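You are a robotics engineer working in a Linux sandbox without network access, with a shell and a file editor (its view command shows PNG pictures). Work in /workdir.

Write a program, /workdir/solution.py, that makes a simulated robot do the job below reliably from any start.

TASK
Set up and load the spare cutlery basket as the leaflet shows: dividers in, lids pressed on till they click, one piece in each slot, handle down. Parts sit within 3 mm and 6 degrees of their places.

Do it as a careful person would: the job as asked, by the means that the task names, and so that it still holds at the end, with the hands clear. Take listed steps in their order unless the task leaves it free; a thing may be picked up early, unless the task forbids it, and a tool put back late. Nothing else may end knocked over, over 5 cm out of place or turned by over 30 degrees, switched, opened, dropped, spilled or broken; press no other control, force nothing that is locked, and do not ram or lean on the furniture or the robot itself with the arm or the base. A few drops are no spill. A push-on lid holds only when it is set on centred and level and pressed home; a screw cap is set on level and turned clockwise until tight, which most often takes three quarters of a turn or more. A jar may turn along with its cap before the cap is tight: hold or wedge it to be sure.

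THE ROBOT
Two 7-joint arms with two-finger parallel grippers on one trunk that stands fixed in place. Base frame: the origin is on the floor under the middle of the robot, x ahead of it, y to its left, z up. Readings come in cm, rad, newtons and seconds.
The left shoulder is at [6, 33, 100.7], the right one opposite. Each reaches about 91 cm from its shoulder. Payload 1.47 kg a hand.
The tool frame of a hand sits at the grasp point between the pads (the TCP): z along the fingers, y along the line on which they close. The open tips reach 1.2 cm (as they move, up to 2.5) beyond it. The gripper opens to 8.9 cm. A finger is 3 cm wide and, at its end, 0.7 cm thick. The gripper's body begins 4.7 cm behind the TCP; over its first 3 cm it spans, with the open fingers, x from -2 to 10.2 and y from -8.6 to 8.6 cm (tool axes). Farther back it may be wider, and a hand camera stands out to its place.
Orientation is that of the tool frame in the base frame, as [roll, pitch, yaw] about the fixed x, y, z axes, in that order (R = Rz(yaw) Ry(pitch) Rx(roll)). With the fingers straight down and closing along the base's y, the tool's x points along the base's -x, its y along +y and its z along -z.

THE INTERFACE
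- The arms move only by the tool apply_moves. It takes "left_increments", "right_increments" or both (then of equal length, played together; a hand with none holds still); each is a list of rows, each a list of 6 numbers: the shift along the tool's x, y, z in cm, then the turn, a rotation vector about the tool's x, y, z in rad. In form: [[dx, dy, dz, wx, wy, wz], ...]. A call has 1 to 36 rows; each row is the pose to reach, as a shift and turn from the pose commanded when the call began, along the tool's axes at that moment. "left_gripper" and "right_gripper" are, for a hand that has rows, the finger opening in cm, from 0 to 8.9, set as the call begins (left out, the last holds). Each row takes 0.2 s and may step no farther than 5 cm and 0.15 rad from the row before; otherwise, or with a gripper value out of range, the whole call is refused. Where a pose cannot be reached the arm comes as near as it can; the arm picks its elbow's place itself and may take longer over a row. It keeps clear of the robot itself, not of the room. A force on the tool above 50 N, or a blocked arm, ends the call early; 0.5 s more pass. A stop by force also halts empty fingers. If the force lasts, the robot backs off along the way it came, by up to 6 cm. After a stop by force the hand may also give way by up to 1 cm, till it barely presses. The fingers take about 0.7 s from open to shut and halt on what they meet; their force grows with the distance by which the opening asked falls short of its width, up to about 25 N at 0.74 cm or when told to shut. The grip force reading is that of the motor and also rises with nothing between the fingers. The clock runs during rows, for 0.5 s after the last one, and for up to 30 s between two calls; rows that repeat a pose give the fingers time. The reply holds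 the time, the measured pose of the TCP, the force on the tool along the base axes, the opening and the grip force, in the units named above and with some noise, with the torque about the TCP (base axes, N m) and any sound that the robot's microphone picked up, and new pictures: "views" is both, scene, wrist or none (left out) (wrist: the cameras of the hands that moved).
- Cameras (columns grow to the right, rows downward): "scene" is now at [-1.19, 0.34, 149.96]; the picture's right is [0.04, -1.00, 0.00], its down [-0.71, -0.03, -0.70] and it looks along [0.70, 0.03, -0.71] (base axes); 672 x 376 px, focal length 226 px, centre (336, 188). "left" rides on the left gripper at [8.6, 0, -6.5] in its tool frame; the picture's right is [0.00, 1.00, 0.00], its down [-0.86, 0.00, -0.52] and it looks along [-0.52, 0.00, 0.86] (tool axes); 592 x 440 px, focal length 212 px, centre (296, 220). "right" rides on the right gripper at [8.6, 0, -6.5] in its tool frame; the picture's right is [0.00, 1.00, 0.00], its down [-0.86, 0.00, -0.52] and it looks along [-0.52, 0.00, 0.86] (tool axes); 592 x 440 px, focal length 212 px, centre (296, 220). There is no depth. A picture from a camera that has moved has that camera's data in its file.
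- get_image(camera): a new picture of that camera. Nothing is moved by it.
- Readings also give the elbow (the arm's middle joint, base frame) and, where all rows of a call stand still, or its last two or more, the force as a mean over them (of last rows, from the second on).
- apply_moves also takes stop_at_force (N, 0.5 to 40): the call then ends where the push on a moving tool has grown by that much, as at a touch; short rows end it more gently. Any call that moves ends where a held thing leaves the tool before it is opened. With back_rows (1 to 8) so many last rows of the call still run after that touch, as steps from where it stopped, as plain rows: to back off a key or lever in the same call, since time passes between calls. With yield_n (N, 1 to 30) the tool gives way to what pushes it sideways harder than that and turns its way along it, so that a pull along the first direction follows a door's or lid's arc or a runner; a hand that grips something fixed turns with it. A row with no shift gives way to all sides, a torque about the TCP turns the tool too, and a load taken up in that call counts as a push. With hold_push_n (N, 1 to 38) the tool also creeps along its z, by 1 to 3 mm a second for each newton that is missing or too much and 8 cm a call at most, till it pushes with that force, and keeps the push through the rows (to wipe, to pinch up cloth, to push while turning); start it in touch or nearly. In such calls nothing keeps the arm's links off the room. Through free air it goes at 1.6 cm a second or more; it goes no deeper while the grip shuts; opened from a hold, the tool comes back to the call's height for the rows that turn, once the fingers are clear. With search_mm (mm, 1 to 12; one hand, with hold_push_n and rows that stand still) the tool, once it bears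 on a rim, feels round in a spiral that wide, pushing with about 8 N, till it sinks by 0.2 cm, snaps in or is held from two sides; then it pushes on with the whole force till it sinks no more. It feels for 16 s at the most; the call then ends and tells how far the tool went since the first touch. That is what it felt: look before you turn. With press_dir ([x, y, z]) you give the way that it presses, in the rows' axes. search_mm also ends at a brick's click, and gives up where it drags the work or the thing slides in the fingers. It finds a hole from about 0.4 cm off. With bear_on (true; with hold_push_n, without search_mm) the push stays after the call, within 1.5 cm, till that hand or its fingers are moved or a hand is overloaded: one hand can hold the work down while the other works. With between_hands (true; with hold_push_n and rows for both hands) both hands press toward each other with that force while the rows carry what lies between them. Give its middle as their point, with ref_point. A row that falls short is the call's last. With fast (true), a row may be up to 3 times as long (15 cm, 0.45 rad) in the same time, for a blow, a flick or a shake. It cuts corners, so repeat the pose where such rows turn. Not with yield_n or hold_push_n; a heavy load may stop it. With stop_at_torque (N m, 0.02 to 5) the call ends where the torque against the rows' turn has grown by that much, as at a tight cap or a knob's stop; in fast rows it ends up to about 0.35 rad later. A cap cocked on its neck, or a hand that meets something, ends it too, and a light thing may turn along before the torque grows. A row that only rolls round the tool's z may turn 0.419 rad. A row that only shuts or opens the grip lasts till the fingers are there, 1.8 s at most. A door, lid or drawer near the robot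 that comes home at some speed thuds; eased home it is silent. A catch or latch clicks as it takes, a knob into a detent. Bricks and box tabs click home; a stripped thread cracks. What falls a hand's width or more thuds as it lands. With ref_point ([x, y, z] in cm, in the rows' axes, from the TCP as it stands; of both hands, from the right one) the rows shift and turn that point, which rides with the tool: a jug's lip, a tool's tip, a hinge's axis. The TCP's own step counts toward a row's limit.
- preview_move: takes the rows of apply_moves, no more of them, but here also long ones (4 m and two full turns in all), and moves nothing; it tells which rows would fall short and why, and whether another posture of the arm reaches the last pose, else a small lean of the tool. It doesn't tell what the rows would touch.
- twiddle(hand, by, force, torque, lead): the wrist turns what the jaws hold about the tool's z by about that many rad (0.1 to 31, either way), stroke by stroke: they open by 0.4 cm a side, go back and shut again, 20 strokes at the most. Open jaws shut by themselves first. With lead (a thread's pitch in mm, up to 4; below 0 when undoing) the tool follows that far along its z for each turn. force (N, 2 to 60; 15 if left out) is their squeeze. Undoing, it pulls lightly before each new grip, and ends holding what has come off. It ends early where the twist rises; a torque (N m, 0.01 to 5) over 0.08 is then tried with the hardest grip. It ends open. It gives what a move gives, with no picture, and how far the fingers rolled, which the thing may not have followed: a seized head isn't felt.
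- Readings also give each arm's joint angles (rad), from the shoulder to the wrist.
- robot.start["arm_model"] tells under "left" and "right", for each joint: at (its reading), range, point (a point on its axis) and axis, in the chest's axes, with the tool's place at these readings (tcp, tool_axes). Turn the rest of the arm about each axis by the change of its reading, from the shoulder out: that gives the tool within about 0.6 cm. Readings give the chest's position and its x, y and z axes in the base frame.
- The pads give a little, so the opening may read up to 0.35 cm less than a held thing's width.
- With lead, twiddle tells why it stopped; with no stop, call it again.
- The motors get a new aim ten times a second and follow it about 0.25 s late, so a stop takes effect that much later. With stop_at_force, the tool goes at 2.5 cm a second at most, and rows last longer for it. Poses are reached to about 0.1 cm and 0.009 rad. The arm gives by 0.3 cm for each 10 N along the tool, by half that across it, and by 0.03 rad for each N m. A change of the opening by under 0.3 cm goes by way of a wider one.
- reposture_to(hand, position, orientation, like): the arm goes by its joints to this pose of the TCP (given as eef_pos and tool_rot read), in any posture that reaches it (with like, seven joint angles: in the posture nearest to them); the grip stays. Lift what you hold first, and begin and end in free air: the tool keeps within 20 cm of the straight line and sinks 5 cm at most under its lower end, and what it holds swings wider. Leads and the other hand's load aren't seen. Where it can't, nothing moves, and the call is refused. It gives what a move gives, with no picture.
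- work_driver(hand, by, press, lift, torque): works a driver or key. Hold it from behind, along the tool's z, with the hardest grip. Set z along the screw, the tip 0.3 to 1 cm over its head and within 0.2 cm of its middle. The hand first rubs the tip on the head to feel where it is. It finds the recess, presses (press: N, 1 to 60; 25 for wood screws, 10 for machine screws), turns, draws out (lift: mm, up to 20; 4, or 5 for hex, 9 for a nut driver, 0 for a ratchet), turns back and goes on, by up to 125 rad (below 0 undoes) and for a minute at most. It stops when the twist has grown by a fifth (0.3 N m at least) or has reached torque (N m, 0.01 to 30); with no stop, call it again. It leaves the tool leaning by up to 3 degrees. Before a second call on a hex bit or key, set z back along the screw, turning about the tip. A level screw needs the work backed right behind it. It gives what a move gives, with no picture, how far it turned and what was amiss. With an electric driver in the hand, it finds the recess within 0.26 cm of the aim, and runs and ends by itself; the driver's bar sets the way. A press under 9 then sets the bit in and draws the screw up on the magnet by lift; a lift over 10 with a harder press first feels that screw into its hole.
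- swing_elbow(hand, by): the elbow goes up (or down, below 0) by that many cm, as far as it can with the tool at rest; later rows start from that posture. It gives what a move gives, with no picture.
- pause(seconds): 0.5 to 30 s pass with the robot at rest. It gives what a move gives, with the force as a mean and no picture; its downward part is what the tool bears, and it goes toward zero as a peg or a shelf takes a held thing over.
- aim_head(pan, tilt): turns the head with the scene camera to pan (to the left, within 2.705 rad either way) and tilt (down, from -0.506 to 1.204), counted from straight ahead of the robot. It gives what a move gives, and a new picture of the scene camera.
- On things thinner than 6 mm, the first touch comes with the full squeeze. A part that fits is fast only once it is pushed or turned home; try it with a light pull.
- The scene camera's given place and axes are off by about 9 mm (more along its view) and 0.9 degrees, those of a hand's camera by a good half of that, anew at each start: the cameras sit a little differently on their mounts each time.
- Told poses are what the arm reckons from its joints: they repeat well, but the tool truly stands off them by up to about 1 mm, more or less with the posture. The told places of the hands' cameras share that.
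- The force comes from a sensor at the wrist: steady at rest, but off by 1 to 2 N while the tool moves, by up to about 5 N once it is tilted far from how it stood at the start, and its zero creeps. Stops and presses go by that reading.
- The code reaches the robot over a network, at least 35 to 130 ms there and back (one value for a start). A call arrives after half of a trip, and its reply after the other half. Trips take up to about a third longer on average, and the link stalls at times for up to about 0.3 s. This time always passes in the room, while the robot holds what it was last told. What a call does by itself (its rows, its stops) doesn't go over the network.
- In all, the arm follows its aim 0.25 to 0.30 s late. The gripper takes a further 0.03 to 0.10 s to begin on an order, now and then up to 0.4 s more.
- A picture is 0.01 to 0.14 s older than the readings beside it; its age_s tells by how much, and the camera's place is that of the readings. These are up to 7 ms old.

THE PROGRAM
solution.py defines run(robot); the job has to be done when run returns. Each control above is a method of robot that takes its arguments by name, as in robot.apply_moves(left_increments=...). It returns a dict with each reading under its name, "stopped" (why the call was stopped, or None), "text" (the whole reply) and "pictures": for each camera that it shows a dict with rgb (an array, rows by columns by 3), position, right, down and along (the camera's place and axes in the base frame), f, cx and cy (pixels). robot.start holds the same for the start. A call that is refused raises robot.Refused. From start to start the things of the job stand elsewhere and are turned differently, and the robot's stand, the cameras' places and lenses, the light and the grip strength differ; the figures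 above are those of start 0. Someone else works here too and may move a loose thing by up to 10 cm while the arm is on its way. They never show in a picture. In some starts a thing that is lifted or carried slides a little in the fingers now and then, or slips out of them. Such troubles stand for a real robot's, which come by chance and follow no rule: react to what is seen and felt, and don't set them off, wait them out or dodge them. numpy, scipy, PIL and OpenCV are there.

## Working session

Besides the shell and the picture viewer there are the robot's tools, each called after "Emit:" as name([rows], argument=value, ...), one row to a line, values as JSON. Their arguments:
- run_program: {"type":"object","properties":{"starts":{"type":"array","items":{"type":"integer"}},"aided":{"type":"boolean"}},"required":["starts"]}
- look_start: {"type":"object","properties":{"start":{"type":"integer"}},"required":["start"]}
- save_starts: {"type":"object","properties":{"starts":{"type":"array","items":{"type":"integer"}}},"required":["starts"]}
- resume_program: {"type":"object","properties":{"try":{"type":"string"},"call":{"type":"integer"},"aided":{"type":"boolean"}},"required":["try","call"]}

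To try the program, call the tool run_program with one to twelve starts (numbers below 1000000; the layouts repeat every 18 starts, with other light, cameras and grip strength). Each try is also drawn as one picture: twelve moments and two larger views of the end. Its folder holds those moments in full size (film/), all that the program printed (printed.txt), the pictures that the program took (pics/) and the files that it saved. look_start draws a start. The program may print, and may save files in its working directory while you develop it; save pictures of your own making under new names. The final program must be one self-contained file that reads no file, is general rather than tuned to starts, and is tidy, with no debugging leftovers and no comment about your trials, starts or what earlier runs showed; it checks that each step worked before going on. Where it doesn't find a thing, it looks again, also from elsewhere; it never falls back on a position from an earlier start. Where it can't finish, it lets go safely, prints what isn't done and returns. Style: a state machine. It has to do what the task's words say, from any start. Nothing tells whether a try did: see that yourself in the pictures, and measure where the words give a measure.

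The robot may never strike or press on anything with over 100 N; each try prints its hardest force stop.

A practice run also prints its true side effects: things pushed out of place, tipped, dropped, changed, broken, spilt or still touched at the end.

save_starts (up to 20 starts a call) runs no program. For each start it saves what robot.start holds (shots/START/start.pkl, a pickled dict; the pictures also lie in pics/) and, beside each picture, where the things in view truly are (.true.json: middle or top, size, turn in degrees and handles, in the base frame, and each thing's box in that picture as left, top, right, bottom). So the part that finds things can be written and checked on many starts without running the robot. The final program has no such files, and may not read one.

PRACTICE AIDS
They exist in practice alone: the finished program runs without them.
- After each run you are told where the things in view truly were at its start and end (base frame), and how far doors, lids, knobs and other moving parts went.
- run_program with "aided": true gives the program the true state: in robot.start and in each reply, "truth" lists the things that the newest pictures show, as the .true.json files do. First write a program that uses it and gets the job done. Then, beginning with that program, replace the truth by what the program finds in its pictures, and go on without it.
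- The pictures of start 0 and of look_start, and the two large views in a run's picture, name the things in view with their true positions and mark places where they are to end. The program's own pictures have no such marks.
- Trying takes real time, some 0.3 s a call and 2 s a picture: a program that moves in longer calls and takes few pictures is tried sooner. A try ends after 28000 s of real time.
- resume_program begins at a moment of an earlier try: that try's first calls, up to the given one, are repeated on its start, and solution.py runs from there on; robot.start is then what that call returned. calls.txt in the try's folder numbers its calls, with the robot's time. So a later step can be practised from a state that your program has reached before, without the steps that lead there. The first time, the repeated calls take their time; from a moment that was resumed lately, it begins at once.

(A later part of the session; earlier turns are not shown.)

```bash
cd /workdir && cat src/d_arm.py src/e_bench.py
```

```text
# ---------------------------------------------------------------- moving

class Trouble(Exception):
    """A step did not go as planned."""


class Refusal(Trouble):
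    """The robot would not make a move."""


class Part:
    """One part: its kind, and its pose on the table or, while it is held, in the tool frame."""

    def __init__(self, kind, pose):
        self.kind, self.pose = kind, pose

    def boxes(self, frame=np.eye(4), margin=0.0):
        return boxes_at(frame @ self.pose, self.kind.boxes, margin)


class Linkage:
    """An arm's joints: where they put the tool, and which angles suit a pose best."""

    # The easy range of each joint, the strain per radian beyond it, and the strain per radian within.
    EASY = np.array([(-1.4, -0.9, -1.0, 1.15, -1.5, -0.9, -2.5), (1.4, 1.3, 1.0, 2.7, 1.5, 1.8, 2.5)])
    BEYOND = np.array((1.0, 1.0, 1.0, 3.3, 1.0, 2.0, 3.0))
    WITHIN = np.array((0.05, 0.05, 0.45, 0.0, 0.3, 0.05, 0.1))
    SEEDS = np.array([(0, 0.3, 0, 1.7, swivel, bend, roll) for swivel, bend in ((0, 1), (1.3, 0.6), (-1.3, 0.6))
                      for roll in (-2, 0, 2)], float)

    def __init__(self, model, chest):
        self.rest, self.limits = np.array(model["at"]), np.array(model["range"]).T + ((0.12,), (-0.12,))
        self.limits[0, 3] = 0.7
        self.points = placed(chest, model["point"])
        self.axes = unit(np.array(model["axis"])) @ chest[:3, :3].T
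        self.tool = chest @ pose_of(model["tcp"], np.transpose(model["tool_axes"]))

    def forward(self, angles):
        """For each row of angles: the tool's pose, and each joint's point and axis."""
        frames, points, axes = np.tile(np.eye(4), (len(angles), 1, 1)), [], []
        for point, axis, change in zip(self.points, self.axes, (angles - self.rest).T):
            points.append(frames[:, :3, :3] @ point + frames[:, :3, 3])
            axes.append(frames[:, :3, :3] @ axis)
            joint = np.tile(np.eye(4), (len(angles), 1, 1))
            joint[:, :3, :3] = Rotation.from_rotvec(change[:, None] * axis).as_matrix()
            joint[:, :3, 3] = point - joint[:, :3, :3] @ point
            frames = frames @ joint
        return frames @ self.tool, np.stack(points, 1), np.stack(axes, 1)

    def solve(self, goals, angles, ease=(3.0,) * 22):
        """From these angles on, reach each goal, easing the joints on the way; gives angles and strains."""
        for weight in (*ease, *[0.003] * 8):
            tools, points, axes = self.forward(angles)
            twist = Rotation.from_matrix(goals[:, :3, :3] @ tools[:, :3, :3].transpose(0, 2, 1)).as_rotvec()
            miss = np.c_[goals[:, :3, 3] - tools[:, :3, 3], 20 * twist]
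            effect = np.concatenate([np.cross(axes, tools[:, None, :3, 3] - points), 20 * axes], 2)
            beyond = angles - np.clip(angles, *self.EASY)
            slope = self.BEYOND ** 2 * beyond + self.WITHIN ** 2 * angles
            stiffness = weight * (self.BEYOND ** 2 * (beyond != 0) + self.WITHIN ** 2) + 1
            step = np.linalg.solve(effect @ effect.transpose(0, 2, 1) + stiffness[:, None] * np.eye(7),
                                   effect @ miss[..., None] - weight * slope[..., None])[..., 0]
            angles = np.clip(angles + step / np.maximum(np.abs(step).max(1, keepdims=True) / 0.4, 1), *self.limits)
        strains = ((self.BEYOND * beyond) ** 2 + (self.WITHIN * angles) ** 2).sum(1)
        return angles, np.where(np.linalg.norm(miss, axis=1) < 0.15, strains, np.inf)

    def postures(self, goals):
        """For each goal, the angles and strains of the postures that the seeds lead to."""
        angles, strains = self.solve(np.repeat(goals, len(self.SEEDS), 0), np.tile(self.SEEDS, (len(goals), 1)))
        return angles.reshape(len(goals), -1, 7), strains.reshape(len(goals), -1)

    def strains(self, goals):
        """How hard each goal is to reach: about 0 if easy, over 2 if awkward, infinite if out of reach."""
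        return self.postures(goals)[1].min(1)


class Link:
    """The robot's controls, and the newest readings."""

    def __init__(self, robot):
        self.robot, self.readings = robot, dict(robot.start)

    def call(self, control, **arguments):
        try:
            reply = getattr(self.robot, control)(**arguments)
        except self.robot.Refused as refusal:
            raise Refusal(f"{control} was refused: {refusal}") from None
        self.readings.update(reply)
        return reply


class Arm:
    """One arm, with its camera and what it holds."""

    # How far to rise before a swing, to sink after it, and to draw back toward the robot for it.
    DETOURS = ((0, 0, 0), (0, 5, 0), (5, 0, 0), (5, 5, 0), (10, 0, 0), (10, 5, 0), (5, 10, 0), (10, 10, 0), (10, 5, 6),
               (10, 10, 6), (16, 5, 0), (16, 10, 0), (16, 10, 10), (22, 10, 0), (22, 18, 0), (22, 18, 10),
               (22, 22, 16))

    def __init__(self, link, side):
        readings = link.readings
        self.link, self.side, self.sign = link, side, 1 if side == "left" else -1
        self.linkage = Linkage(readings["arm_model"][side],
                               pose_of(readings["chest position"], np.transpose(readings["chest axes"])))
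        self.correction, self.load, self.heard = np.eye(4), None, ""
        self.scatter = np.zeros(3)

    def reading(self, name):
        return np.array(self.link.readings[f"{self.side}_{name}"], float)

    @property
    def pose(self):
        return pose_of(self.reading("eef_pos"), Rotation.from_euler("xyz", self.reading("tool_rot")).as_matrix())

    @property
    def opening(self):
        return float(self.reading("gripper_width"))

    @property
    def aim(self):
        """The pose last commanded, from which rows count: the tool stands a little off it."""
        return shift(*-self.scatter) @ self.pose

    def boxes(self):
        """The hand and what it holds, in the tool frame."""
        return hand_boxes(self.opening) + (self.load.boxes() if self.load else [])

    def holding_at(self, pose):
        """The tool's pose that brings the load to this pose."""
        return pose @ inverse(self.load.pose)

    def feel_load(self, lower, view):
        """The load's origin hangs that much lower than it seemed, on the same line of sight."""
        pose = self.pose @ self.load.pose
        sight = (pose - self.pose @ inverse(view.tool) @ view.camera)[:3, 3]
        self.load.pose = inverse(self.pose) @ shift(*sight * -lower / sight[2]) @ pose

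    def look(self):
        picture = self.link.call("get_image", camera=self.side)["pictures"][self.side]
        return View(picture, self.pose, self.opening, self.correction)

    def order(self, control, goal, **arguments):
        """Give an order that moves the arm to a goal; tells whether a force stopped it."""
        reply = self.link.call(control, **arguments)
        miss = self.pose[:3, 3] - goal[:3, 3]
        self.scatter = 0.65 * miss * (np.linalg.norm(miss) < 0.2)
        self.heard += reply["text"]
        if self.load and ("left the tool" in reply["text"] or self.opening < 0.15):
            self.load = None
            raise Trouble("the part slipped out of the fingers")
        if "left the tool" in reply["text"]:
            raise Trouble("the move ended early")
        if "out of reach" in reply["text"]:
            raise Trouble(f"the {self.side} arm fell short")
        if reply["stopped"] and "stop_at_force" not in arguments:
            raise Trouble(f"the {self.side} arm was stopped: {reply['stopped']}")
        return bool(reply["stopped"])

    def move(self, *legs, grip=None, limit=None):
        """Go straight to each (pose, cm per row) in turn; tells whether a touch of limit N ended it."""
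        waypoints = [self.aim]
        for goal, pace in legs:
            start, step = waypoints[-1], step_between(waypoints[-1], goal)
            count = int(np.ceil(max(np.linalg.norm(step[:3]) / pace, np.linalg.norm(step[3:]) / 0.1) - 1e-3))
            waypoints += [start @ nudge(step * (index + 1) / count) for index in range(count)]
        waypoints = waypoints[1:] + waypoints[-1:]
        options = {"stop_at_force": limit} if limit else {}
        if grip is not None:
            options[f"{self.side}_gripper"] = grip
        for first in range(0, len(waypoints), 36):
            rows = waypoints[first:first + 36]
            options[f"{self.side}_increments"] = [step_between(self.aim, pose).tolist() for pose in rows]
            if self.order("apply_moves", rows[-1], **options):
                return True
        return False

    def open(self, opening):
        self.load = None
        if abs(self.opening - opening) > 0.3:
            self.move(grip=opening)

    def close(self, load, width):
        """Shut the fingers on a part of this width."""
        self.move(grip=0.0)
        if not max(width - 0.4, 0.2) < self.opening < width + 0.3:
            raise Trouble(f"the fingers did not get hold of the {load.kind.name}")
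        self.load = load

    def travel(self, goal, obstacles):
        """Swing by the joints to a pose, with straight moves before and after as far as need be."""
        starts = np.array([shift(-back, 0, rise) @ self.pose for rise, _, back in self.DETOURS])
        ends = np.array([shift(-back / 2, 0, fall) @ goal for _, fall, back in self.DETOURS])
        now = np.tile(self.reading("joint angles"), (len(starts), 1))
        firsts, first_strains = self.linkage.solve(starts, now, ease=(0.003,) * 6)
        choices, strains = self.linkage.postures(np.array([goal]))
        choice = np.argmin(strains[0] + 0.12 * np.abs(choices[0] - now[0]).max(1))
        lasts, last_strains = self.linkage.solve(ends, np.tile(choices[0, choice], (len(ends), 1)), ease=(3.0,) * 4)
        points = skin(self.boxes(), 1.5)

        def room(tools):
            return clearance(np.vstack([placed(tool, points) for tool in tools]), obstacles)

        for wanted, (index, (rise, fall, back)) in product((3.0, 1.5), enumerate(self.DETOURS)):
            if np.isinf(last_strains[index]) or (rise and np.isinf(first_strains[index])):
                continue
            swing = self.linkage.forward(np.linspace(firsts[index], lasts[index], 24))[0]
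            needed = min(wanted, room(swing[:1]) - 0.2, room(swing[-1:]) - 0.2)
            if needed < 1.0 or room(swing) < needed:
                continue
            if rise:
                self.move((raised(starts[0], rise - back / 2), 3.5), (starts[index], 3.5))
            try:
                self.order("reposture_to", ends[index], hand=self.side, position=ends[index][:3, 3].tolist(),
                           orientation=Rotation.from_matrix(goal[:3, :3]).as_euler("xyz").tolist(),
                           like=lasts[index].tolist())
            except Refusal:
                continue
            if fall:
                self.move((raised(goal, fall - back / 4), 3.0), (goal, 3.0))
            return
        raise Trouble(f"the {self.side} arm found no free way")


# ---------------------------------------------------------------- what is known of the table

TABLE = box((25, 130), (-90, 90), (MAT_Z - 10, MAT_Z))
# The room that the leaflet may take up, in the frame of the basket as first found.
LEAFLET = box((10.5, 45), (-35, 35), (0, 27))


def camera_at(place, way, lean):
    """The tool's pose that puts its camera at a place, toward the heading way and leaning that way."""
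    return shift(*place) @ turn("z", way) @ hand_over(0, 0, lean, depth=0) @ shift(-8.6, 0, 6.5)


def middle_of(part):
    return placed(part.pose, part.kind.boxes[0].pose[:3, 3])


def settled(pose):
    """A part's measured pose, taken as level unless it clearly tilts."""
    return pose if pose[2, 2] < np.cos(np.radians(3.5)) else levelled(pose, pose[2, 3])


class Bench:
    """The basket, the parts that are in it and those that are loose, as last seen."""

    def __init__(self):
        self.basket = self.home = self.front = None
        self.loose, self.holders, self.fitted = [], [], []

    def obstacles(self, but=None):
        """Everything on the table but one loose part."""
        if self.basket is None:
            return [box((25, 130), (-90, 90), (MAT_Z, MAT_Z + 12))]
        boxes = self.holders + boxes_at(self.home, [LEAFLET]) + boxes_at(self.basket, BASKET.body)
        boxes += [one for part in self.fitted for one in part.boxes(self.basket)]
        return boxes + [one for part in self.loose if part is not but for one in part.boxes()]

    def note_loose(self, parts):
        """Take these for the loose parts; the first ones seen also tell where the stands and rails are."""
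        self.loose = sorted(parts, key=lambda part: -part.pose[1, 3])
        if self.front is None:
            self.holders = [one for part in parts for one in boxes_at(settled(part.pose), part.kind.holder)]
            dividers = [part.pose[:3, 3] for part in parts if part.kind is DIVIDER]
            self.front = shift(*np.median(dividers or [placed(self.basket, (-16, 0, 0))], axis=0))

    def standing(self, frame):
        """The boxes of the cutlery that stands in the basket."""
        return [one for part in self.fitted if part.kind in PIECES for one in part.boxes(frame)]

    def fit_basket(self, view, guess, spread, screens=()):
        assembly = Assembly([(part.kind, part.pose) for part in self.fitted if part.kind not in PIECES])
        return refine(view, guess, assembly, spread, list(screens) + self.standing(guess), 10.0, shift(z=BASKET.top))

    def find_basket(self, view, centre):
        """Look for the basket all round a place; tells whether it is there."""
        guesses = guess_baskets(view, centre) + ([] if self.basket is None else [self.basket])
        fits = [self.fit_basket(view, guess, (1, 1, 0.7, 1, 1, 3)) for guess in guesses]
        pose, share = max(fits, key=lambda fit: fit.share, default=(None, 0))
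        if share > 0.55:
            self.basket = levelled(pose @ shift(z=BASKET.top), MAT_Z)
            self.home = self.basket if self.home is None else self.home
        return share > 0.55

    def sight_basket(self, view, screens=()):
        """The basket's pose as this picture shows it."""
        fit = self.fit_basket(view, self.basket, (0.5, 0.5, 0.15, 0.3, 0.3, 2), screens)
        if fit.share < 0.5:
            raise Trouble("the basket is not where it was")
        self.basket = levelled(fit.pose @ shift(z=BASKET.top), MAT_Z)
        return levelled(fit.pose @ shift(z=BASKET.top), fit.pose[2, 3])


def crowding(points, obstacles, wanted):
    """A cost for points that come nearer to something than wanted; infinite where they touch."""
    room = clearance(points, obstacles)
    return 3 * max(1 - room / wanted, 0) if room > 0 else np.inf


def reach_costs(arm, tools, rise):
    """The arm's strain at each tool pose and that much above it, whichever is more."""
    goals = np.array([(tool, raised(tool, rise)) for tool in tools])
    return arm.linkage.strains(goals.reshape(-1, 4, 4)).reshape(-1, 2).max(1)


def grip_costs(arm, pose, grips):
    """How well the arm can hold a part at this pose with each grip."""
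    return reach_costs(arm, [pose @ grip.tool for grip in grips], 10) + [grip.dislike for grip in grips]


def cheapest(options, costs, aim):
    if not np.isfinite(costs).any():
        raise Trouble(f"there is no way to {aim}")
    return options[int(np.argmin(costs))]
```

```bash
cd /workdir && cat src/f_job.py
```

```text
# ---------------------------------------------------------------- the job

class State(Enum):
    FIND_BASKET = auto()
    CALIBRATE = auto()
    SEARCH = auto()
    CHOOSE = auto()
    PICK = auto()
    RELAY = auto()
    INSERT_DIVIDER = auto()
    SET_LID = auto()
    PRESS_LID = auto()
    HAND_OVER = auto()
    INSERT_PIECE = auto()
    RECOVER = auto()
    FINISH = auto()
    DONE = auto()


# Which arm takes which loose part, by which end and grip, and whether only to pass it to the other arm.
Plan = namedtuple("Plan", "arm part flip grip relay")

MOST_TROUBLES = 5


class Job:
    """The state machine.  Each state has a method of its name, which gives the next state."""

    def __init__(self, robot):
        link = Link(robot)
        self.arms = [Arm(link, "left"), Arm(link, "right")]
        self.bench, self.todo = Bench(), list(STEPS)
        self.parked, self.calibrated = [], []
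        self.plan = self.arm = None
        self.troubles = self.searches = 0

    def run(self, state=State.FIND_BASKET):
        while state is not State.DONE:
            try:
                state = getattr(self, state.name.lower())()
            except Trouble as trouble:
                print(f"{self.todo[0].label if self.todo else 'at the end'}: {trouble}")
                self.troubles += 1
                state = State.RECOVER

    # ------------------------------------------------------------ helpers

    @property
    def step(self):
        return self.todo[0]

    def other(self, arm):
        return self.arms[arm is self.arms[0]]

    def go(self, arm, goal):
        """Bring one hand to a pose, with the other out of the way unless it offers a part."""
        other = self.other(arm)
        if not other.load:
            self.park(other)
        self.parked = [side for side in self.parked if side != arm.side]
        arm.travel(goal, [TABLE] + self.bench.obstacles() + boxes_at(other.pose, other.boxes()))

    def park(self, arm):
        if arm.side not in self.parked:
            other = self.other(arm)
            arm.travel(camera_at((40, 40 * arm.sign, MAT_Z + 39), -40 * arm.sign, 15),
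                       [TABLE] + self.bench.obstacles() + boxes_at(other.pose, other.boxes()))
            self.parked.append(arm.side)

    def look_from(self, place):
        """A picture straight down from a place, by the hand that gets there best."""
        arms = [arm for arm in self.arms if arm.load] or self.arms
        options = [(arm, camera_at(place, way, 31)) for arm in arms for way in (0, -35 * arm.sign)]
        costs = [arm.linkage.strains(np.array([tool]))[0] + 0.02 * abs(place[1] - 33 * arm.sign)
                 + 0.01 * abs(heading(tool)) for arm, tool in options]
        arm, tool = cheapest(options, costs, "look there")
        if not arm.load:
            arm.open(0.0)
        self.go(arm, tool)
        return arm.look()

    def sight_load(self, arm, view, spread, screens=(), reach=10.0, shape=None):
        """Measure how the load sits in the fingers; it may have slid, most of all about their pads."""
        kind, pose = arm.load.kind, arm.pose @ arm.load.pose
        pads = shift(*placed(inverse(arm.load.pose), (0, 0, 1.5)))
        fit = refine(view, pose, shape or kind, spread, screens, reach, pads)
        if fit.share < 0.35:
            raise Trouble(f"the {kind.name} does not sit in the fingers as it should")
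        arm.load.pose = inverse(arm.pose) @ fit.pose

    def step_done(self, pose):
        self.bench.fitted.append(Part(self.todo.pop(0).kind, pose))
        self.troubles = self.searches = 0
        return State.CHOOSE

    # ------------------------------------------------------------ finding

    def find_basket(self):
        middle = np.array((68, -4)) if self.bench.basket is None else self.bench.basket[:2, 3]
        for x, y in middle + ((0, 0), (0, 24), (0, -24), (10, 0), (-10, 0)):
            if self.bench.find_basket(self.look_from((x - 14, y, MAT_Z + 40)), (x, y)):
                return self.use_load() if self.arm and self.arm.load else State.CALIBRATE
        raise Trouble("the basket is nowhere to be seen")

    def calibrate(self):
        """Each hand looks at the basket's rim from several sides, to learn how its camera sits."""
        for arm in sorted(self.arms, key=lambda arm: arm.side in self.parked):
            if arm.side in self.calibrated:
                continue
            side = arm.sign
            tools = [camera_at(placed(self.bench.basket, (x, y * side, BASKET.top + z)), way * side, lean)
                     for x, y, z, way, lean in ((-5, 2, 20, 0, 31), (-10, 10, 20, -90, 45),
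                                                (-18, 4, 13, -170, -35), (-11, 13, 17, 90, -10))]
            arm.open(0.0)
            views = []
            for tool, strain in zip(tools, arm.linkage.strains(np.array(tools))):
                if np.isfinite(strain):
                    self.go(arm, tool)
                    views.append(arm.look())
            arm.correction, fit = calibrate(views, self.bench.basket)
            if len(views) < 2 or fit.share < 0.5:
                raise Trouble(f"the {arm.side} camera's pictures of the basket do not agree")
            self.bench.basket = levelled(fit.pose, MAT_Z)
            self.calibrated.append(arm.side)
        return State.SEARCH

    def search(self):
        """Look the table over for loose parts, each time from other places."""
        x, z, y = ((-21, 32, 33), (-12, 38, 26), (-26, 27, 38))[self.searches % 3]
        self.searches += 1
        kinds, parts = {step.kind for step in self.todo}, []
        stretches = [(y, 33), (0, 0), (-y, -33)]
        for camera_y, middle_y in stretches[::-1] if "left" in self.parked else stretches:
            view = self.look_from(placed(self.bench.home, (x, camera_y, z)))
            centre, size = placed(self.bench.home, (-8, middle_y, 0))[:2], (24, 26 if middle_y else 16)
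            for kind in kinds:
                for pose in find_parts(view, kind, centre, size, self.bench.basket):
                    part = Part(kind, pose)
                    if clearance([middle_of(part)], [one for known in parts for one in known.boxes()]) > 0.6:
                        parts.append(part)
        self.bench.note_loose(parts)
        return State.CHOOSE

    # ------------------------------------------------------------ taking a part

    def choose(self):
        """Settle the part, arm and grip for the next step."""
        if not self.todo:
            return State.FINISH
        kind, place = self.step.kind, self.bench.basket @ self.step.place
        parts = [part for part in self.bench.loose if part.kind is kind]
        if not parts and self.searches < 3:
            return State.SEARCH
        if not parts:
            raise Trouble(f"no loose {kind.name} is to be seen")
        plans, costs = [], []
        for rank, part in enumerate(parts):
            grips, obstacles = kind.grips(part.pose), self.bench.obstacles(but=part)
            last_grips = kind.head_grips() if kind in PIECES else grips
            for arm in self.arms:
                own, others = (grip_costs(one, place, last_grips) for one in (arm, self.other(arm)))
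                direct, relayed = (others.min(), own.min()) if kind in PIECES else (own, others.min())
                for flip in (0,) if kind in PIECES else (0, 180):
                    pose = settled(part.pose) @ turn("z", flip)
                    taking = grip_costs(arm, pose, grips) + rank + [
                        crowding(placed(pose @ grip.tool, skin(hand_boxes(kind.opening))), obstacles, 0.6)
                        for grip in grips]
                    for relay, finishing in ((False, direct), (True, relayed + 3)):
                        plans += [Plan(arm, part, flip, grip, relay) for grip in range(len(grips))]
                        costs += list(taking + finishing)
            if min(costs) < rank + 4.5:
                break
        self.plan = cheapest(plans, costs, f"take a {kind.name}")
        self.arm = self.plan.arm
        return State.PICK

    def pick(self):
        """Look at the part again from just above, then take it."""
        arm, part, flip, grip, _ = self.plan
        kind, planned = part.kind, settled(part.pose) @ turn("z", flip)
        arm.open(kind.opening)
        self.go(arm, raised(planned @ kind.grips(planned)[grip].tool, 9))
        centre = middle_of(part)
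        seen = [Part(kind, pose)
                for pose in find_parts(arm.look(), kind, centre[:2], (9, 9), self.bench.basket, planned)]
        near = [one for one in seen if np.linalg.norm(middle_of(one) - centre) < 2]
        if not near:
            raise Trouble(f"the {kind.name} is not where it was")
        ends = [settled(near[0].pose) @ turn("z", way) for way in ((0,) if kind in PIECES else (0, 180))]
        part.pose = min(ends, key=lambda pose: apart(pose, planned)[1])
        if apart(part.pose, planned)[1] > 15:
            return State.CHOOSE
        tool = part.pose @ kind.grips(part.pose)[grip].tool
        arm.move((raised(tool, 3), 3))
        if arm.move((raised(tool, 0.6), 0.5), (tool, 0.2), limit=4):
            if arm.pose[2, 3] > tool[2, 3] + 0.4:
                raise Trouble(f"the fingers met something above the {kind.name}")
            arm.move((raised(arm.pose, 0.08), 1))
        tool = raised(tool, arm.pose[2, 3] - tool[2, 3])
        arm.close(Part(kind, inverse(tool) @ part.pose), kind.width)
        self.bench.loose.remove(part)
        arm.move((raised(tool, 2), 1), (raised(tool, 6), 2.5))
        return self.use_load()

    def use_load(self):
        """The state that goes on with the part in the hand."""
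        if self.arm is not self.plan.arm:
            return State.INSERT_PIECE
        if self.plan.relay:
            return State.RELAY
        return {DIVIDER: State.INSERT_DIVIDER, LID: State.SET_LID}.get(self.step.kind, State.HAND_OVER)

    def relay(self):
        self.lay_down(self.arm, self.other(self.arm))
        return State.CHOOSE

    def lay_down(self, arm, taker):
        """Set the load on a free spot before the basket, where the taker can pick it up."""
        kind, obstacles = arm.load.kind, self.bench.obstacles()
        if kind in PIECES:
            lying, ways = shift(-kind.length / 2, 0, kind.half_thickness), (90, -90)
        else:
            lying, ways = np.eye(4), (0, 60, -60)
        spots = [levelled(self.bench.front @ shift(x, y), MAT_Z) @ turn("z", way) @ lying
                 for x in (0, -2.5) for y in range(-24, 25, 6) for way in ways]
        points = skin(hand_boxes(arm.opening + 1.4) + arm.load.boxes())
        costs = np.array([crowding(placed(arm.holding_at(spot), points), obstacles, 1.0) for spot in spots])
        costs += reach_costs(arm, [arm.holding_at(spot) for spot in spots], 6)
        for index in np.flatnonzero(np.isfinite(costs)):
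            costs[index] += grip_costs(taker, spots[index], kind.grips(spots[index])).min()
            costs[index] += 0.02 * np.linalg.norm(spots[index][:2, 3] - arm.pose[:2, 3])
        spot = cheapest(spots, costs, f"lay the {kind.name} down")
        tool = arm.holding_at(spot)
        self.go(arm, raised(tool, 6))
        fingers = placed(tool, skin(hand_boxes(arm.opening)))[:, 2].min()
        tool = raised(tool, max(MAT_Z - fingers, 0))
        arm.move((raised(tool, 1.5), 2.5))
        arm.move((raised(tool, 0.6), 0.5), (raised(tool, -1), 0.15), limit=3)
        arm.open(arm.opening + 1.4)
        self.bench.loose.insert(0, Part(kind, spot))
        arm.move((raised(tool, 8), 3))

    # ------------------------------------------------------------ dividers and lids

    def insert_divider(self):
        arm, place = self.arm, self.step.place
        mouth = BASKET.top - BASKET.floor
        before = raised(arm.holding_at(self.bench.basket @ place @ shift(-17.5)), mouth + 2)
        self.go(arm, before)
        for aside in ((0, 0), (0.12, 0), (-0.12, 0), (0, 0.12), (0, -0.12)):
            self.sight_load(arm, arm.look(), (0.4, 0.15, 0.1, 0.1, 0.3, 0.5))
            arm.move((raised(arm.holding_at(self.bench.basket @ place), mouth + 2), 3))
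            basket = self.bench.sight_basket(arm.look(), arm.load.boxes(arm.pose, 0.15))
            seat = arm.holding_at(basket @ shift(*aside) @ place)
            arm.move((raised(seat, mouth + 0.5), 1))
            if not arm.move((raised(seat, mouth - 1.2), 0.15), limit=4):
                break
            arm.move((raised(seat, mouth + 2), 1), (before, 3))
        else:
            raise Trouble("the divider does not go into its grooves")
        arm.move((raised(seat, 0.6), 0.5), (raised(seat, -0.4), 0.15), limit=6)
        if arm.pose[2, 3] > seat[2, 3] + 0.4:
            raise Trouble("the divider sticks half way")
        arm.open(DIVIDER.opening)
        arm.move((raised(seat, 8), 3))
        view = arm.look()
        goal = self.bench.sight_basket(view) @ place
        fit = refine(view, goal, DIVIDER, (0.1, 0.3, 0.3, 0.1, 2, 2), reach=4.0, pivot=shift(z=DIVIDER.top))
        if fit.share < 0.4 or apart(fit.pose, goal)[0] > 0.5:
            raise Trouble("the divider is not seen in its grooves")
        return self.step_done(place)

    def set_lid(self):
        """Lower the lid over its two pegs; if it comes to rest on top of them, lift it and aim anew."""
        arm, place = self.arm, self.step.place
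        self.go(arm, raised(arm.holding_at(self.bench.basket @ place), 3.5))
        for aside in ((0, 0), (0, 0), (0, 0), (0.25, 0), (-0.25, 0), (0, 0.25), (0, -0.25)):
            view = arm.look()
            self.sight_load(arm, view, (0.4, 0.2, 0.3, 1, 5, 1))
            basket = self.bench.sight_basket(view, arm.load.boxes(arm.pose, 0.15))
            seat = arm.holding_at(basket @ shift(*aside) @ place)
            distance, angle = apart(arm.pose, raised(seat, 3.2))
            if distance < 0.9 and angle < 2.5:
                arm.heard = ""
                arm.move((raised(seat, 1.3), 1))
                arm.move((raised(seat, -0.3), 0.1), limit=5)
                if arm.pose[2, 3] < seat[2, 3] + 0.5:
                    break
            arm.move((raised(seat, 3), 1))
        else:
            raise Trouble("the lid does not go over its pegs")
        arm.open(LID.opening)
        arm.move((raised(seat, 7), 3))
        return State.PRESS_LID

    def sight_lid(self, arm):
        """The basket's pose, and that of the lid of this step in the basket's frame."""
        view, place = arm.look(), self.step.place
        basket = self.bench.sight_basket(view, boxes_at(self.bench.basket @ place, LID.boxes, 0.2))
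        fit = refine(view, basket @ place, LID, (0.4, 0.4, 0.4, 3, 3, 3))
        if fit.share < 0.5:
            raise Trouble("the lid is not seen on the basket")
        return basket, inverse(basket) @ fit.pose

    def press_lid(self):
        """Press on the lid's middle, beside the slot, till it clicks."""
        arm, place = self.arm, self.step.place
        basket, lid = self.sight_lid(arm)
        if np.linalg.norm((lid - place)[:2, 3]) > 0.35:
            raise Trouble("the lid lies off its place")
        presses = [Grip(hand_over(1.5 * np.cos(np.radians(lean)), LID.top + corner_drop(lean), lean), dislike)
                   for lean, dislike in ((20, 0.0), (30, 0.2), (42, 0.6))]
        tool = basket @ place @ cheapest(presses, grip_costs(arm, basket @ place, presses), "press the lid").tool
        arm.move((raised(tool, 4), 3), grip=2.6)
        for force in (20, 30):
            arm.move((raised(tool, 0.9), 2))
            arm.move((raised(tool, -1.5), 0.12), limit=force)
            if "snap" in arm.heard or "click" in arm.heard:
                break
        else:
            raise Trouble("the lid did not click")
        arm.move((raised(tool, 7) @ shift(-5), 3))
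        lid = self.sight_lid(arm)[1]
        if apart(lid, place)[0] > 0.35:
            raise Trouble("the lid is not home")
        return self.step_done(shift(*lid[:2, 3], BASKET.top))

    # ------------------------------------------------------------ cutlery

    def hand_over(self):
        """One hand offers the piece level over the mat, and the other takes it by the head."""
        giver, taker = self.arm, self.other(self.arm)
        kind, obstacles = giver.load.kind, [TABLE] + self.bench.obstacles()
        opening, grips = kind.head.width + 1.2, kind.head_grips()
        hand = skin(hand_boxes(opening))
        giving = boxes_at(inverse(giver.load.pose), hand_boxes(kind.opening))
        costs = grip_costs(taker, self.bench.basket @ self.step.place, grips)
        costs += [crowding(placed(grip.tool, hand), giving, 1.5) for grip in grips]
        grip = cheapest(grips, costs, "take the piece over").tool
        offers = [levelled(self.bench.front @ shift(0, y), MAT_Z + 7) @ turn("z", way * taker.sign) @ shift(-9)
                  for y in range(-12, 13, 6) for way in (90, 110)]
        points = np.vstack([placed(grip, hand), skin(giving)])
        costs = reach_costs(giver, [giver.holding_at(offer) for offer in offers], 5)
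        costs += reach_costs(taker, [offer @ grip for offer in offers], 8)
        costs += [crowding(placed(offer, points), obstacles, 2.5) + 0.01 * abs(abs(heading(offer)) - 90)
                  for offer in offers]
        offer = cheapest(offers, costs, "offer the piece")
        self.go(giver, giver.holding_at(offer))
        taker.open(opening)
        self.go(taker, offer @ grip @ shift(z=-5.5))
        hands = [one for arm in self.arms for one in boxes_at(arm.pose, hand_boxes(arm.opening), 0.15)]
        self.sight_load(giver, giver.look(), (0.4, 0.2, 0.1, 0.5, 1, 0.7), hands)
        self.sight_load(giver, taker.look(), (0.15, 0.2, 0.1, 0.3, 3, 0.3), hands, 14.0, kind.head)
        piece = giver.pose @ giver.load.pose
        tool = piece @ grip
        taker.move((tool @ shift(z=-3.5), 2))
        if taker.move((tool, 0.5), limit=4):
            raise Trouble("the fingers met the piece's head")
        taker.close(Part(kind, inverse(grip)), kind.head.width)
        giver.open(kind.opening)
        giver.move((raised(giver.pose, 6) @ shift(z=-1), 2.5))
        self.arm = taker
        return State.INSERT_PIECE

    def insert_piece(self):
        """Lower the handle into its slot leaning, one corner first; draw that to the walls and right it."""
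        arm, kind, place = self.arm, self.step.kind, self.step.place
        lid_place = next(part.pose for part in self.bench.fitted
                         if part.kind is LID and abs(part.pose[1, 3] - place[1, 3]) < 1)
        slot = shift(place[0, 3], 0, BASKET.floor - BASKET.top) @ turn("y", -90)
        mouth = BASKET.top + LID.top - BASKET.floor
        corner = shift(place[0, 3] - kind.half_thickness, -kind.width / 2, LID.top)

        def holding(x, y, z, lean=1.0):
            """The tool's pose for the handle's corner this far from its place in the slot's mouth."""
            leaning = corner @ shift(x, y, z) @ turn("y", -14 * lean) @ turn("x", 10 * lean) @ inverse(corner)
            return arm.holding_at(lid @ leaning @ raised(slot, mouth))

        lid = self.bench.basket @ lid_place
        self.go(arm, holding(-10.5 - place[0, 3], 0, 3.5))
        view = arm.look()
        self.sight_load(arm, view, (0.01, 0.1, 0.12, 2, 4, 2), reach=14.0)
        self.bench.sight_basket(view, arm.load.boxes(arm.pose, 0.15))
        basket = self.bench.basket
        lid = basket @ lid_place
        arm.move((holding(LID.slots[-1] - place[0, 3], 0.35, 3.3), 2.5), (holding(0.33, 0.35, 1.5), 1.5))
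        for x in (0.33, 0.33, 0.0, 0.6):
            view = arm.look()
            self.sight_load(arm, view, (0.01, 0.05, 0.05, 1, 1.5, 1), reach=6.0)
            lid, share = refine(view, basket @ lid_place, LID, (0.15, 0.15, 0.01, 0.01, 0.01, 0.5),
                                arm.load.boxes(arm.pose, 0.15) + self.bench.standing(basket), 5.0)
            if share < 0.4:
                raise Trouble("the slot is not where it was")
            if arm.move((holding(x, 0.35, 0.5), 0.4), (holding(x, 0.35, -0.7), 0.1), limit=2.5):
                arm.feel_load(0.8 * (arm.pose - holding(x, 0.35, -0.19))[2, 3], view)
            z = (arm.pose - holding(x, 0.35, 0))[2, 3]
            righting = [(holding(-0.2, -0.2, z - 0.6 * share, 1 - share), 2) for share in (0.25, 0.5, 0.75, 1)]
            if not arm.move((holding(-0.2, -0.2, z), 0.15), *righting, (holding(0, 0, z - 1.4, 0), 0.3), limit=7):
                break
            arm.move((raised(arm.pose, 1.5), 0.5), (holding(0.33, 0.35, 1.5), 1.5))
        else:
            raise Trouble("the handle does not go into its slot")
        seat = arm.holding_at(lid @ slot)
        opening = kind.head.width + 1.0
        hand, standing = skin(hand_boxes(opening), 0.4), self.bench.standing(basket)
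        height = next((height for height in np.arange(0.2, 4, 0.25)
                       if clearance(placed(raised(seat, height), hand), standing) > 0.4), 4.0)
        arm.move((raised(seat, height), 0.5), limit=5)
        if arm.pose[2, 3] > seat[2, 3] + height + 2:
            raise Trouble("the handle sticks in its slot")
        arm.open(opening)
        arm.move((arm.pose @ shift(z=-4), 2), (raised(arm.pose @ shift(z=-6), 2), 2.5))
        view = arm.look()
        piece = self.bench.sight_basket(view) @ lid_place @ slot
        face = [(x, y, kind.half_thickness) for x in mouth + np.array((0.5, 0.75, 1.0)) for y in (-0.3, 0, 0.3)]
        if np.median(view.tint_at(kind.tint, placed(piece, face))) < 8:
            raise Trouble("the piece is not seen in its slot")
        return self.step_done(lid_place @ slot)

    # ------------------------------------------------------------ trouble, and the end

    def recover(self):
        """Get the hands clear, then take stock of the table anew."""
        if self.troubles > MOST_TROUBLES:
            return State.FINISH
        for arm in self.arms:
            if arm.side not in self.parked:
                self.back_off(arm)
        self.searches = 0
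        return State.FIND_BASKET

    def back_off(self, arm):
        """Rise straight up till the hand and its load are clear of the table and the lids."""
        lowest = placed(arm.pose, skin(arm.boxes()))[:, 2].min()
        rise = MAT_Z + BASKET.top + 4 - lowest
        if not arm.load and arm.opening < 1.5 and rise > 0:
            arm.open(2.4)
        if rise > 0:
            arm.move((raised(arm.pose, rise), 2))

    def finish(self):
        undone = [step.label for step in self.todo]
        print("Not done: " + ", ".join(undone) if undone else "The basket is set up and loaded.")
        for arm in self.arms:
            try:
                if arm.load:
                    self.lay_down(arm, arm)
                self.park(arm)
            except Trouble as trouble:
                print(f"The {arm.side} hand stays where it is: {trouble}")
        return State.DONE


def run(robot):
    Job(robot).run()
```

```bash
cd /workdir && cat dev/hooks.py dev/build.py dev/lib.py dev/sum.py dev/bench.py; ls runs runs/015_start21 | head -60
```

```text
# ================================================================ development hooks
import copyreg, glob, pickle, time, traceback, os
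np.set_printoptions(suppress=True, linewidth=220, precision=2)
DEV = dict(calls=0, state='', shots=0, truth=[], job=None)
_KINDS = {'basket': BASKET, 'divider': DIVIDER, 'lid': LID, **{p.name: p for p in PIECES}}
def _show(p): return np.round(np.r_[p[:3, 3], Rotation.from_matrix(p[:3, :3]).as_euler('xyz', degrees=True)], 2)
def _pack(o):
    if isinstance(o, (Basket, Divider, Lid, Piece)): return ('K', o.name)
    if isinstance(o, Part): return ('P', o.kind.name, o.pose)
    if isinstance(o, Step): return ('S', o.label)
    if isinstance(o, Box): return ('B', o.pose, o.half)
    if isinstance(o, Arm): return ('A', o.side)
    if isinstance(o, Plan): return ('N', [_pack(x) for x in o])
    if isinstance(o, list): return ('L', [_pack(x) for x in o])
    return ('V', o)
def _unpack(o, job):
    t = o[0]
    if t == 'K': return _KINDS[o[1]]
    if t == 'P':
        for p in job.bench.loose:
            if p.kind.name == o[1] and np.array_equal(p.pose, o[2]): return p
        return Part(_KINDS[o[1]], o[2])
    if t == 'S': return next(s for s in STEPS if s.label == o[1])
    if t == 'B': return Box(o[1], o[2])
    if t == 'A': return job.arms[o[1] == 'right']
    if t == 'N': return Plan(*[_unpack(x, job) for x in o[1]])
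    if t == 'L': return [_unpack(x, job) for x in o[1]]
    return o[1]
def _save(job, state):
    link = job.arms[0].link
    d = dict(state=state, calls=DEV['calls'], time=link.readings['time'], model=link.readings['arm_model'],
             pose=link.readings['left_eef_pos'],
             job={k: _pack(v) for k, v in vars(job).items() if k not in ('arms', 'bench')},
             bench={k: _pack(v) for k, v in vars(job.bench).items()},
             arms=[{k: _pack(v) for k, v in vars(a).items() if k not in ('link', 'linkage')} for a in job.arms])
    pickle.dump(d, open(f"state_{DEV['calls']:04d}_{state}.pkl", 'wb'))
_call = Link.call
def _logged_call(self, control, **a):
    DEV['calls'] += 1
    r = _call(self, control, **a)
    if 'truth' in r and control == 'get_image': DEV['truth'] = r['truth']
    if control != 'get_image':
        h = a.get('hand') or ('left' if 'left_increments' in a else 'right')
        extra = [l for l in r['text'].split('\n') if not l.startswith(('left_', 'right_', 'chest', 'head', 'time', 'right joints', 'left joints', 'stops so far'))]
        print(f"  {DEV['calls']} t{r['time']:.0f}", h[0], control[:3], len(a.get(h + '_increments', [])) or '', r[h + '_eef_pos'], 'F', r[h + '_wrist_force'],
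              'w', r[h + '_gripper_width'], 'q', np.round(r[h + '_joint angles'], 1).tolist(), *[e[:260] for e in extra])
    return r
Link.call = _logged_call
_look = Arm.look
def _logged_look(self):
    picture = self.link.call("get_image", camera=self.side)["pictures"][self.side]
    job = DEV['job']
    name = f"v{DEV['calls']:04d}_{DEV['state']}_{self.side[0]}.pkl"
    other = job.other(self)
    pickle.dump(dict(picture={k: (np.asarray(v, np.uint8) if k == 'rgb' else v) for k, v in picture.items()}, tool=self.pose, opening=self.opening, correction=self.correction, truth=DEV['truth'],
                     basket=job.bench.basket, load=_pack(self.load), other=(other.pose, other.opening, _pack(other.load)), fitted=_pack(job.bench.fitted),
                     label=job.todo[0].label if job.todo else ''), open(name, 'wb'))
    print('  look', name)
    if job.todo and DEV['state'] not in ('search', 'calibrate', 'find_basket'):
        kind = job.todo[0].kind.name
        for t in DEV['truth']:
            if kind in t['name'] and np.linalg.norm(np.array(t['centre'])[:2] - self.pose[:2, 3]) < 13:
                print('     T', t['name'], t['centre'], t['yaw'], t['tilt'], t['foot_top_z'])
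        for arm in job.arms:
            if arm.load:
                k = arm.load.kind; mid = placed(arm.pose @ arm.load.pose, (k.length / 2, 0, 0) if k in PIECES else (0, 0, 3.65 if k is DIVIDER else 1.1))
                near = [t for t in DEV['truth'] if k.name in t['name'] and np.linalg.norm(t['centre'] - mid) < 3]
                for t in near: print('     HELD', k.name, 'truth - model', np.array(t['centre']) - mid, 'truth', t['yaw'], t['tilt'], 'model', _show(arm.pose @ arm.load.pose)[3:])
    return View(picture, self.pose, self.opening, self.correction)
Arm.look = _logged_look
_refine = refine
def refine(view, pose, kind, spread, screens=(), reach=8.0, pivot=np.eye(4)):
    fit = _refine(view, pose, kind, spread, screens, reach, pivot)
    if DEV['state'] != 'search':
        d = step_between(pose @ pivot, fit.pose @ pivot)
        mid = placed(fit.pose, ((kind.length / 2 if kind in PIECES else 0), 0, 0))
        print('     fit', getattr(kind, 'name', type(kind).__name__), 'share %.2f' % fit.share, 'moved', d[:3], np.degrees(d[3:]), 'at', mid, _show(fit.pose)[3:])
    return fit
_calibrate = calibrate
def calibrate(views, basket):
    c, fit = _calibrate(views, basket)
    print('     calibration', _show(c), 'basket', _show(fit.pose), 'share %.2f' % fit.share, len(views))
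    return c, fit
def _wrap(name):
    method = getattr(Job, name)
    def wrapped(self):
        DEV['state'] = name; _save(self, name)
        print(f"== {name} {self.todo[0].label if self.todo else ''} (call {DEV['calls']}, cpu {time.process_time():.0f}, real {time.time() - DEV['t0']:.0f})")
        if STOP and STOP(self, name): return State.DONE
        out = method(self)
        if name == 'search':
            for p in self.bench.loose: print('     loose', p.kind.name, _show(p.pose))
        if name == 'choose' and out is State.PICK:
            print('     plan', self.plan.arm.side, _show(self.plan.part.pose), self.plan[2:])
        return out
    setattr(Job, name, wrapped)
for _s in State:
    if _s is not State.DONE: _wrap(_s.name.lower())
def run(robot):
    DEV['t0'] = time.time()
    state = State.FIND_BASKET
    if 'arm_model' not in robot.start:
        for f in sorted(glob.glob('/workdir/runs/*/state_*.pkl'), reverse=True):
            d = pickle.load(open(f, 'rb'))
            if abs(d['time'] - robot.start['time']) < 0.25 and np.allclose(d['pose'], robot.start['left_eef_pos'], atol=0.06) and d['state'] != 'recover': break
        else: raise SystemExit('no state')
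        print('resuming', f)
        robot.start['arm_model'] = d['model']; DEV['calls'] = d['calls']
        job = Job(robot)
        for k, v in d['bench'].items(): setattr(job.bench, k, _unpack(v, job))
        for k, v in d['job'].items(): setattr(job, k, _unpack(v, job))
        for a, s in zip(job.arms, d['arms']):
            for k, v in s.items(): setattr(a, k, _unpack(v, job))
        state = State[d['state'].upper()]
    else:
        job = Job(robot)
    DEV['job'] = job
    job.run(state)
    print('real', time.time() - DEV['t0'], 'cpu', time.process_time())
import sys,glob
text=''.join(open(f).read() for f in sorted(glob.glob('/workdir/src/*.py')))
if len(sys.argv)>1:
    text+=open('/workdir/dev/hooks.py').read()+'\nSTOP = '+(sys.argv[2] if len(sys.argv)>2 else 'None')+'\n'
open('/workdir/solution.py','w').write(text)
compile(text,'solution.py','exec'); print(text.count('\n'),'lines')
import sys,glob,pickle,os,json,time
sys.path.insert(0,'/workdir/dev')
for f in sorted(glob.glob('/workdir/src/*.py')): exec(compile(open(f).read(),f,'exec'))
from PIL import Image, ImageDraw
np.set_printoptions(suppress=True,linewidth=200,precision=3)
def stack(ims,out,c=1):
    w=max(i.width for i in ims);h=max(i.height for i in ims)
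    W=Image.new('RGB',(w*c,h*((len(ims)+c-1)//c)))
    for k,i in enumerate(ims): W.paste(i,((k%c)*w,(k//c)*h))
    W.save(out)
def load(f): return pickle.load(open(glob.glob(f)[0],'rb'))
def tool_of(r,h): return pose_of(r[h+'_eef_pos'],Rotation.from_euler('xyz',r[h+'_tool_rot']).as_matrix())
def old_view(f,corr=np.eye(4)):
    d=load(f); h=d['cam']; return View(d,pose_of(*d[h+'_pose']),d[h+'_w'],corr)
def new_view(f,corr=None):
    d=load(f); v=View(d['picture'],d['tool'],d['opening'],d['correction'] if corr is None else corr); v.d=d; return v
def show(p): return np.round(np.r_[p[:3,3],Rotation.from_matrix(p[:3,:3]).as_euler('xyz',degrees=True)],2)
def draw(view,items,scale=1,crop=None,label='',screens=()):
    im=Image.fromarray(view.rgb.astype(np.uint8)).resize((592*scale,440*scale),Image.BICUBIC); dr=ImageDraw.Draw(im)
    for pose,shape in items:
        e=shape.edges(placed(inverse(pose),view.camera[:3,3])); uv=(view.project(placed(pose,e.points))+.5)*scale
        for u,v in uv: dr.rectangle([u-.5,v-.5,u+.5,v+.5],fill=(255,0,255))
        P,px,n,_=match_edges(view,view.camera,pose,shape,screens,1.3)
        for u,v in (px+.5)*scale: dr.rectangle([u-.5,v-.5,u+.5,v+.5],fill=(0,255,0))
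    if crop: im=im.crop(tuple(int(c*scale) for c in crop))
    ImageDraw.Draw(im).text((3,3),label,fill=(255,255,0)); return im
def linkages(i=6):
    s=load(f'/workdir/shots/{i}/start.pkl'); ch=pose_of(s['chest position'],np.transpose(s['chest axes']))
    return {h:Linkage(s['arm_model'][h],ch) for h in ('left','right')}
"""Troubles and retries of some runs."""
import sys,re,glob
for d in sorted(glob.glob(f'/workdir/runs/{sys.argv[1]}*')):
    L=open(d+'/printed.txt').read().split('\n'); print('#',d[14:]); state=''; looks=0; out=[]; t=0
    usual={'insert_divider':3,'set_lid':1,'insert_piece':3,'press_lid':2}
    for l in L+['== end']:
        m=re.match(r'  (\d+) t(\d+)',l)
        if m: t=m.group(2); c=m.group(1)
        if l.startswith('=='):
            n=state.split(' ')[0]
            if looks>usual.get(n,99): print('   retries',looks-usual[n],state)
            state=l[3:]; looks=0
        elif l.startswith('  look'): looks+=1
        elif l and not l.startswith((' ','real')): print(f'   [{state.split(" (")[0]}; call {c} t{t}]',l[:200])
        elif 'thud' in l or 'left the tool' in l: print('   ',state.split(' (')[0],re.sub(r' q \[[^]]*\]','',l)[:220])
"""Offline check of basket and held-lid fits against truth."""
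from lib import *
K={'divider':DIVIDER,'lid':LID,**{p.name:p for p in PIECES}}
def bench_of(v):
    b=Bench(); b.basket=v.d['basket'].copy(); b.fitted=[Part(K[x[1]],x[2]) for x in v.d['fitted'][1]]; return b
def truth(v,name,near):
    c=[t for t in v.d['truth'] if name in t['name']]
    return min(c,key=lambda t:np.linalg.norm(np.array(t['centre'])-near)) if c else None
def load_of(v):
    L=v.d['load']; return None if L[0]!='P' else Part(K[L[1]],L[2])
if __name__=='__main__':
    for f in sorted(glob.glob('/workdir/runs/01[2-9]*/v*set_lid*')):
        v=new_view(f); b=bench_of(v); L=load_of(v); p=v.tool@L.pose
        fit=refine(v,p,LID,(0.4,0.2,0.3,1,5,1),(),10,shift(*placed(inverse(L.pose),(0,0,1.5))))
        mid=placed(fit.pose,(0,0,1.1)); t=truth(v,'lid',mid)
        b0=b.basket.copy()
        B=b.sight_basket(v,boxes_at(fit.pose,LID.boxes,.15)); tb=truth(v,'basket',B[:3,3]+(0,0,4))
        bc=placed(B,(0,(15.9-12.47)/2,0))
        print(f[14:],v.d['label'],'lid t-fit',np.round(t['centre']-mid,2),'t-prior',np.round(t['centre']-placed(p,(0,0,1.1)),2),'yaw %.1f sh %.2f'%(heading(fit.pose),fit.share),'| basket',None if tb is None else (np.round(tb['centre'][:2]-B[:2,3],2),np.round(tb['centre'][:2]-b0[:2,3],2)),'yaw %.1f %.1f'%(heading(B),heading(b0)))
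runs:
002_start1
003_start2
004_start6
005_start6
006_start6
007_start6
008_start6
009_start0
009_start17
009_start6
009_start8
010_start0
010_start1
010_start6
010_start8
011_start0
011_start1
011_start6
011_start8
012_start0
012_start1
012_start12
012_start6
013_start1
013_start6
014_start0
014_start1
014_start17
014_start6
015_start20
015_start21
015_start22
015_start24

runs/015_start21:
calls.txt
film
film.png
pics
printed.txt
solution.py
state_0000_find_basket.pkl
state_0004_calibrate.pkl
state_0022_search.pkl
state_0029_choose.pkl
state_0029_pick.pkl
state_0036_insert_divider.pkl
state_0046_choose.pkl
state_0046_pick.pkl
state_0052_insert_divider.pkl
state_0062_choose.pkl
state_0062_pick.pkl
state_0068_insert_divider.pkl
state_0078_choose.pkl
state_0078_pick.pkl
state_0085_set_lid.pkl
state_0094_press_lid.pkl
state_0100_choose.pkl
state_0100_pick.pkl
```

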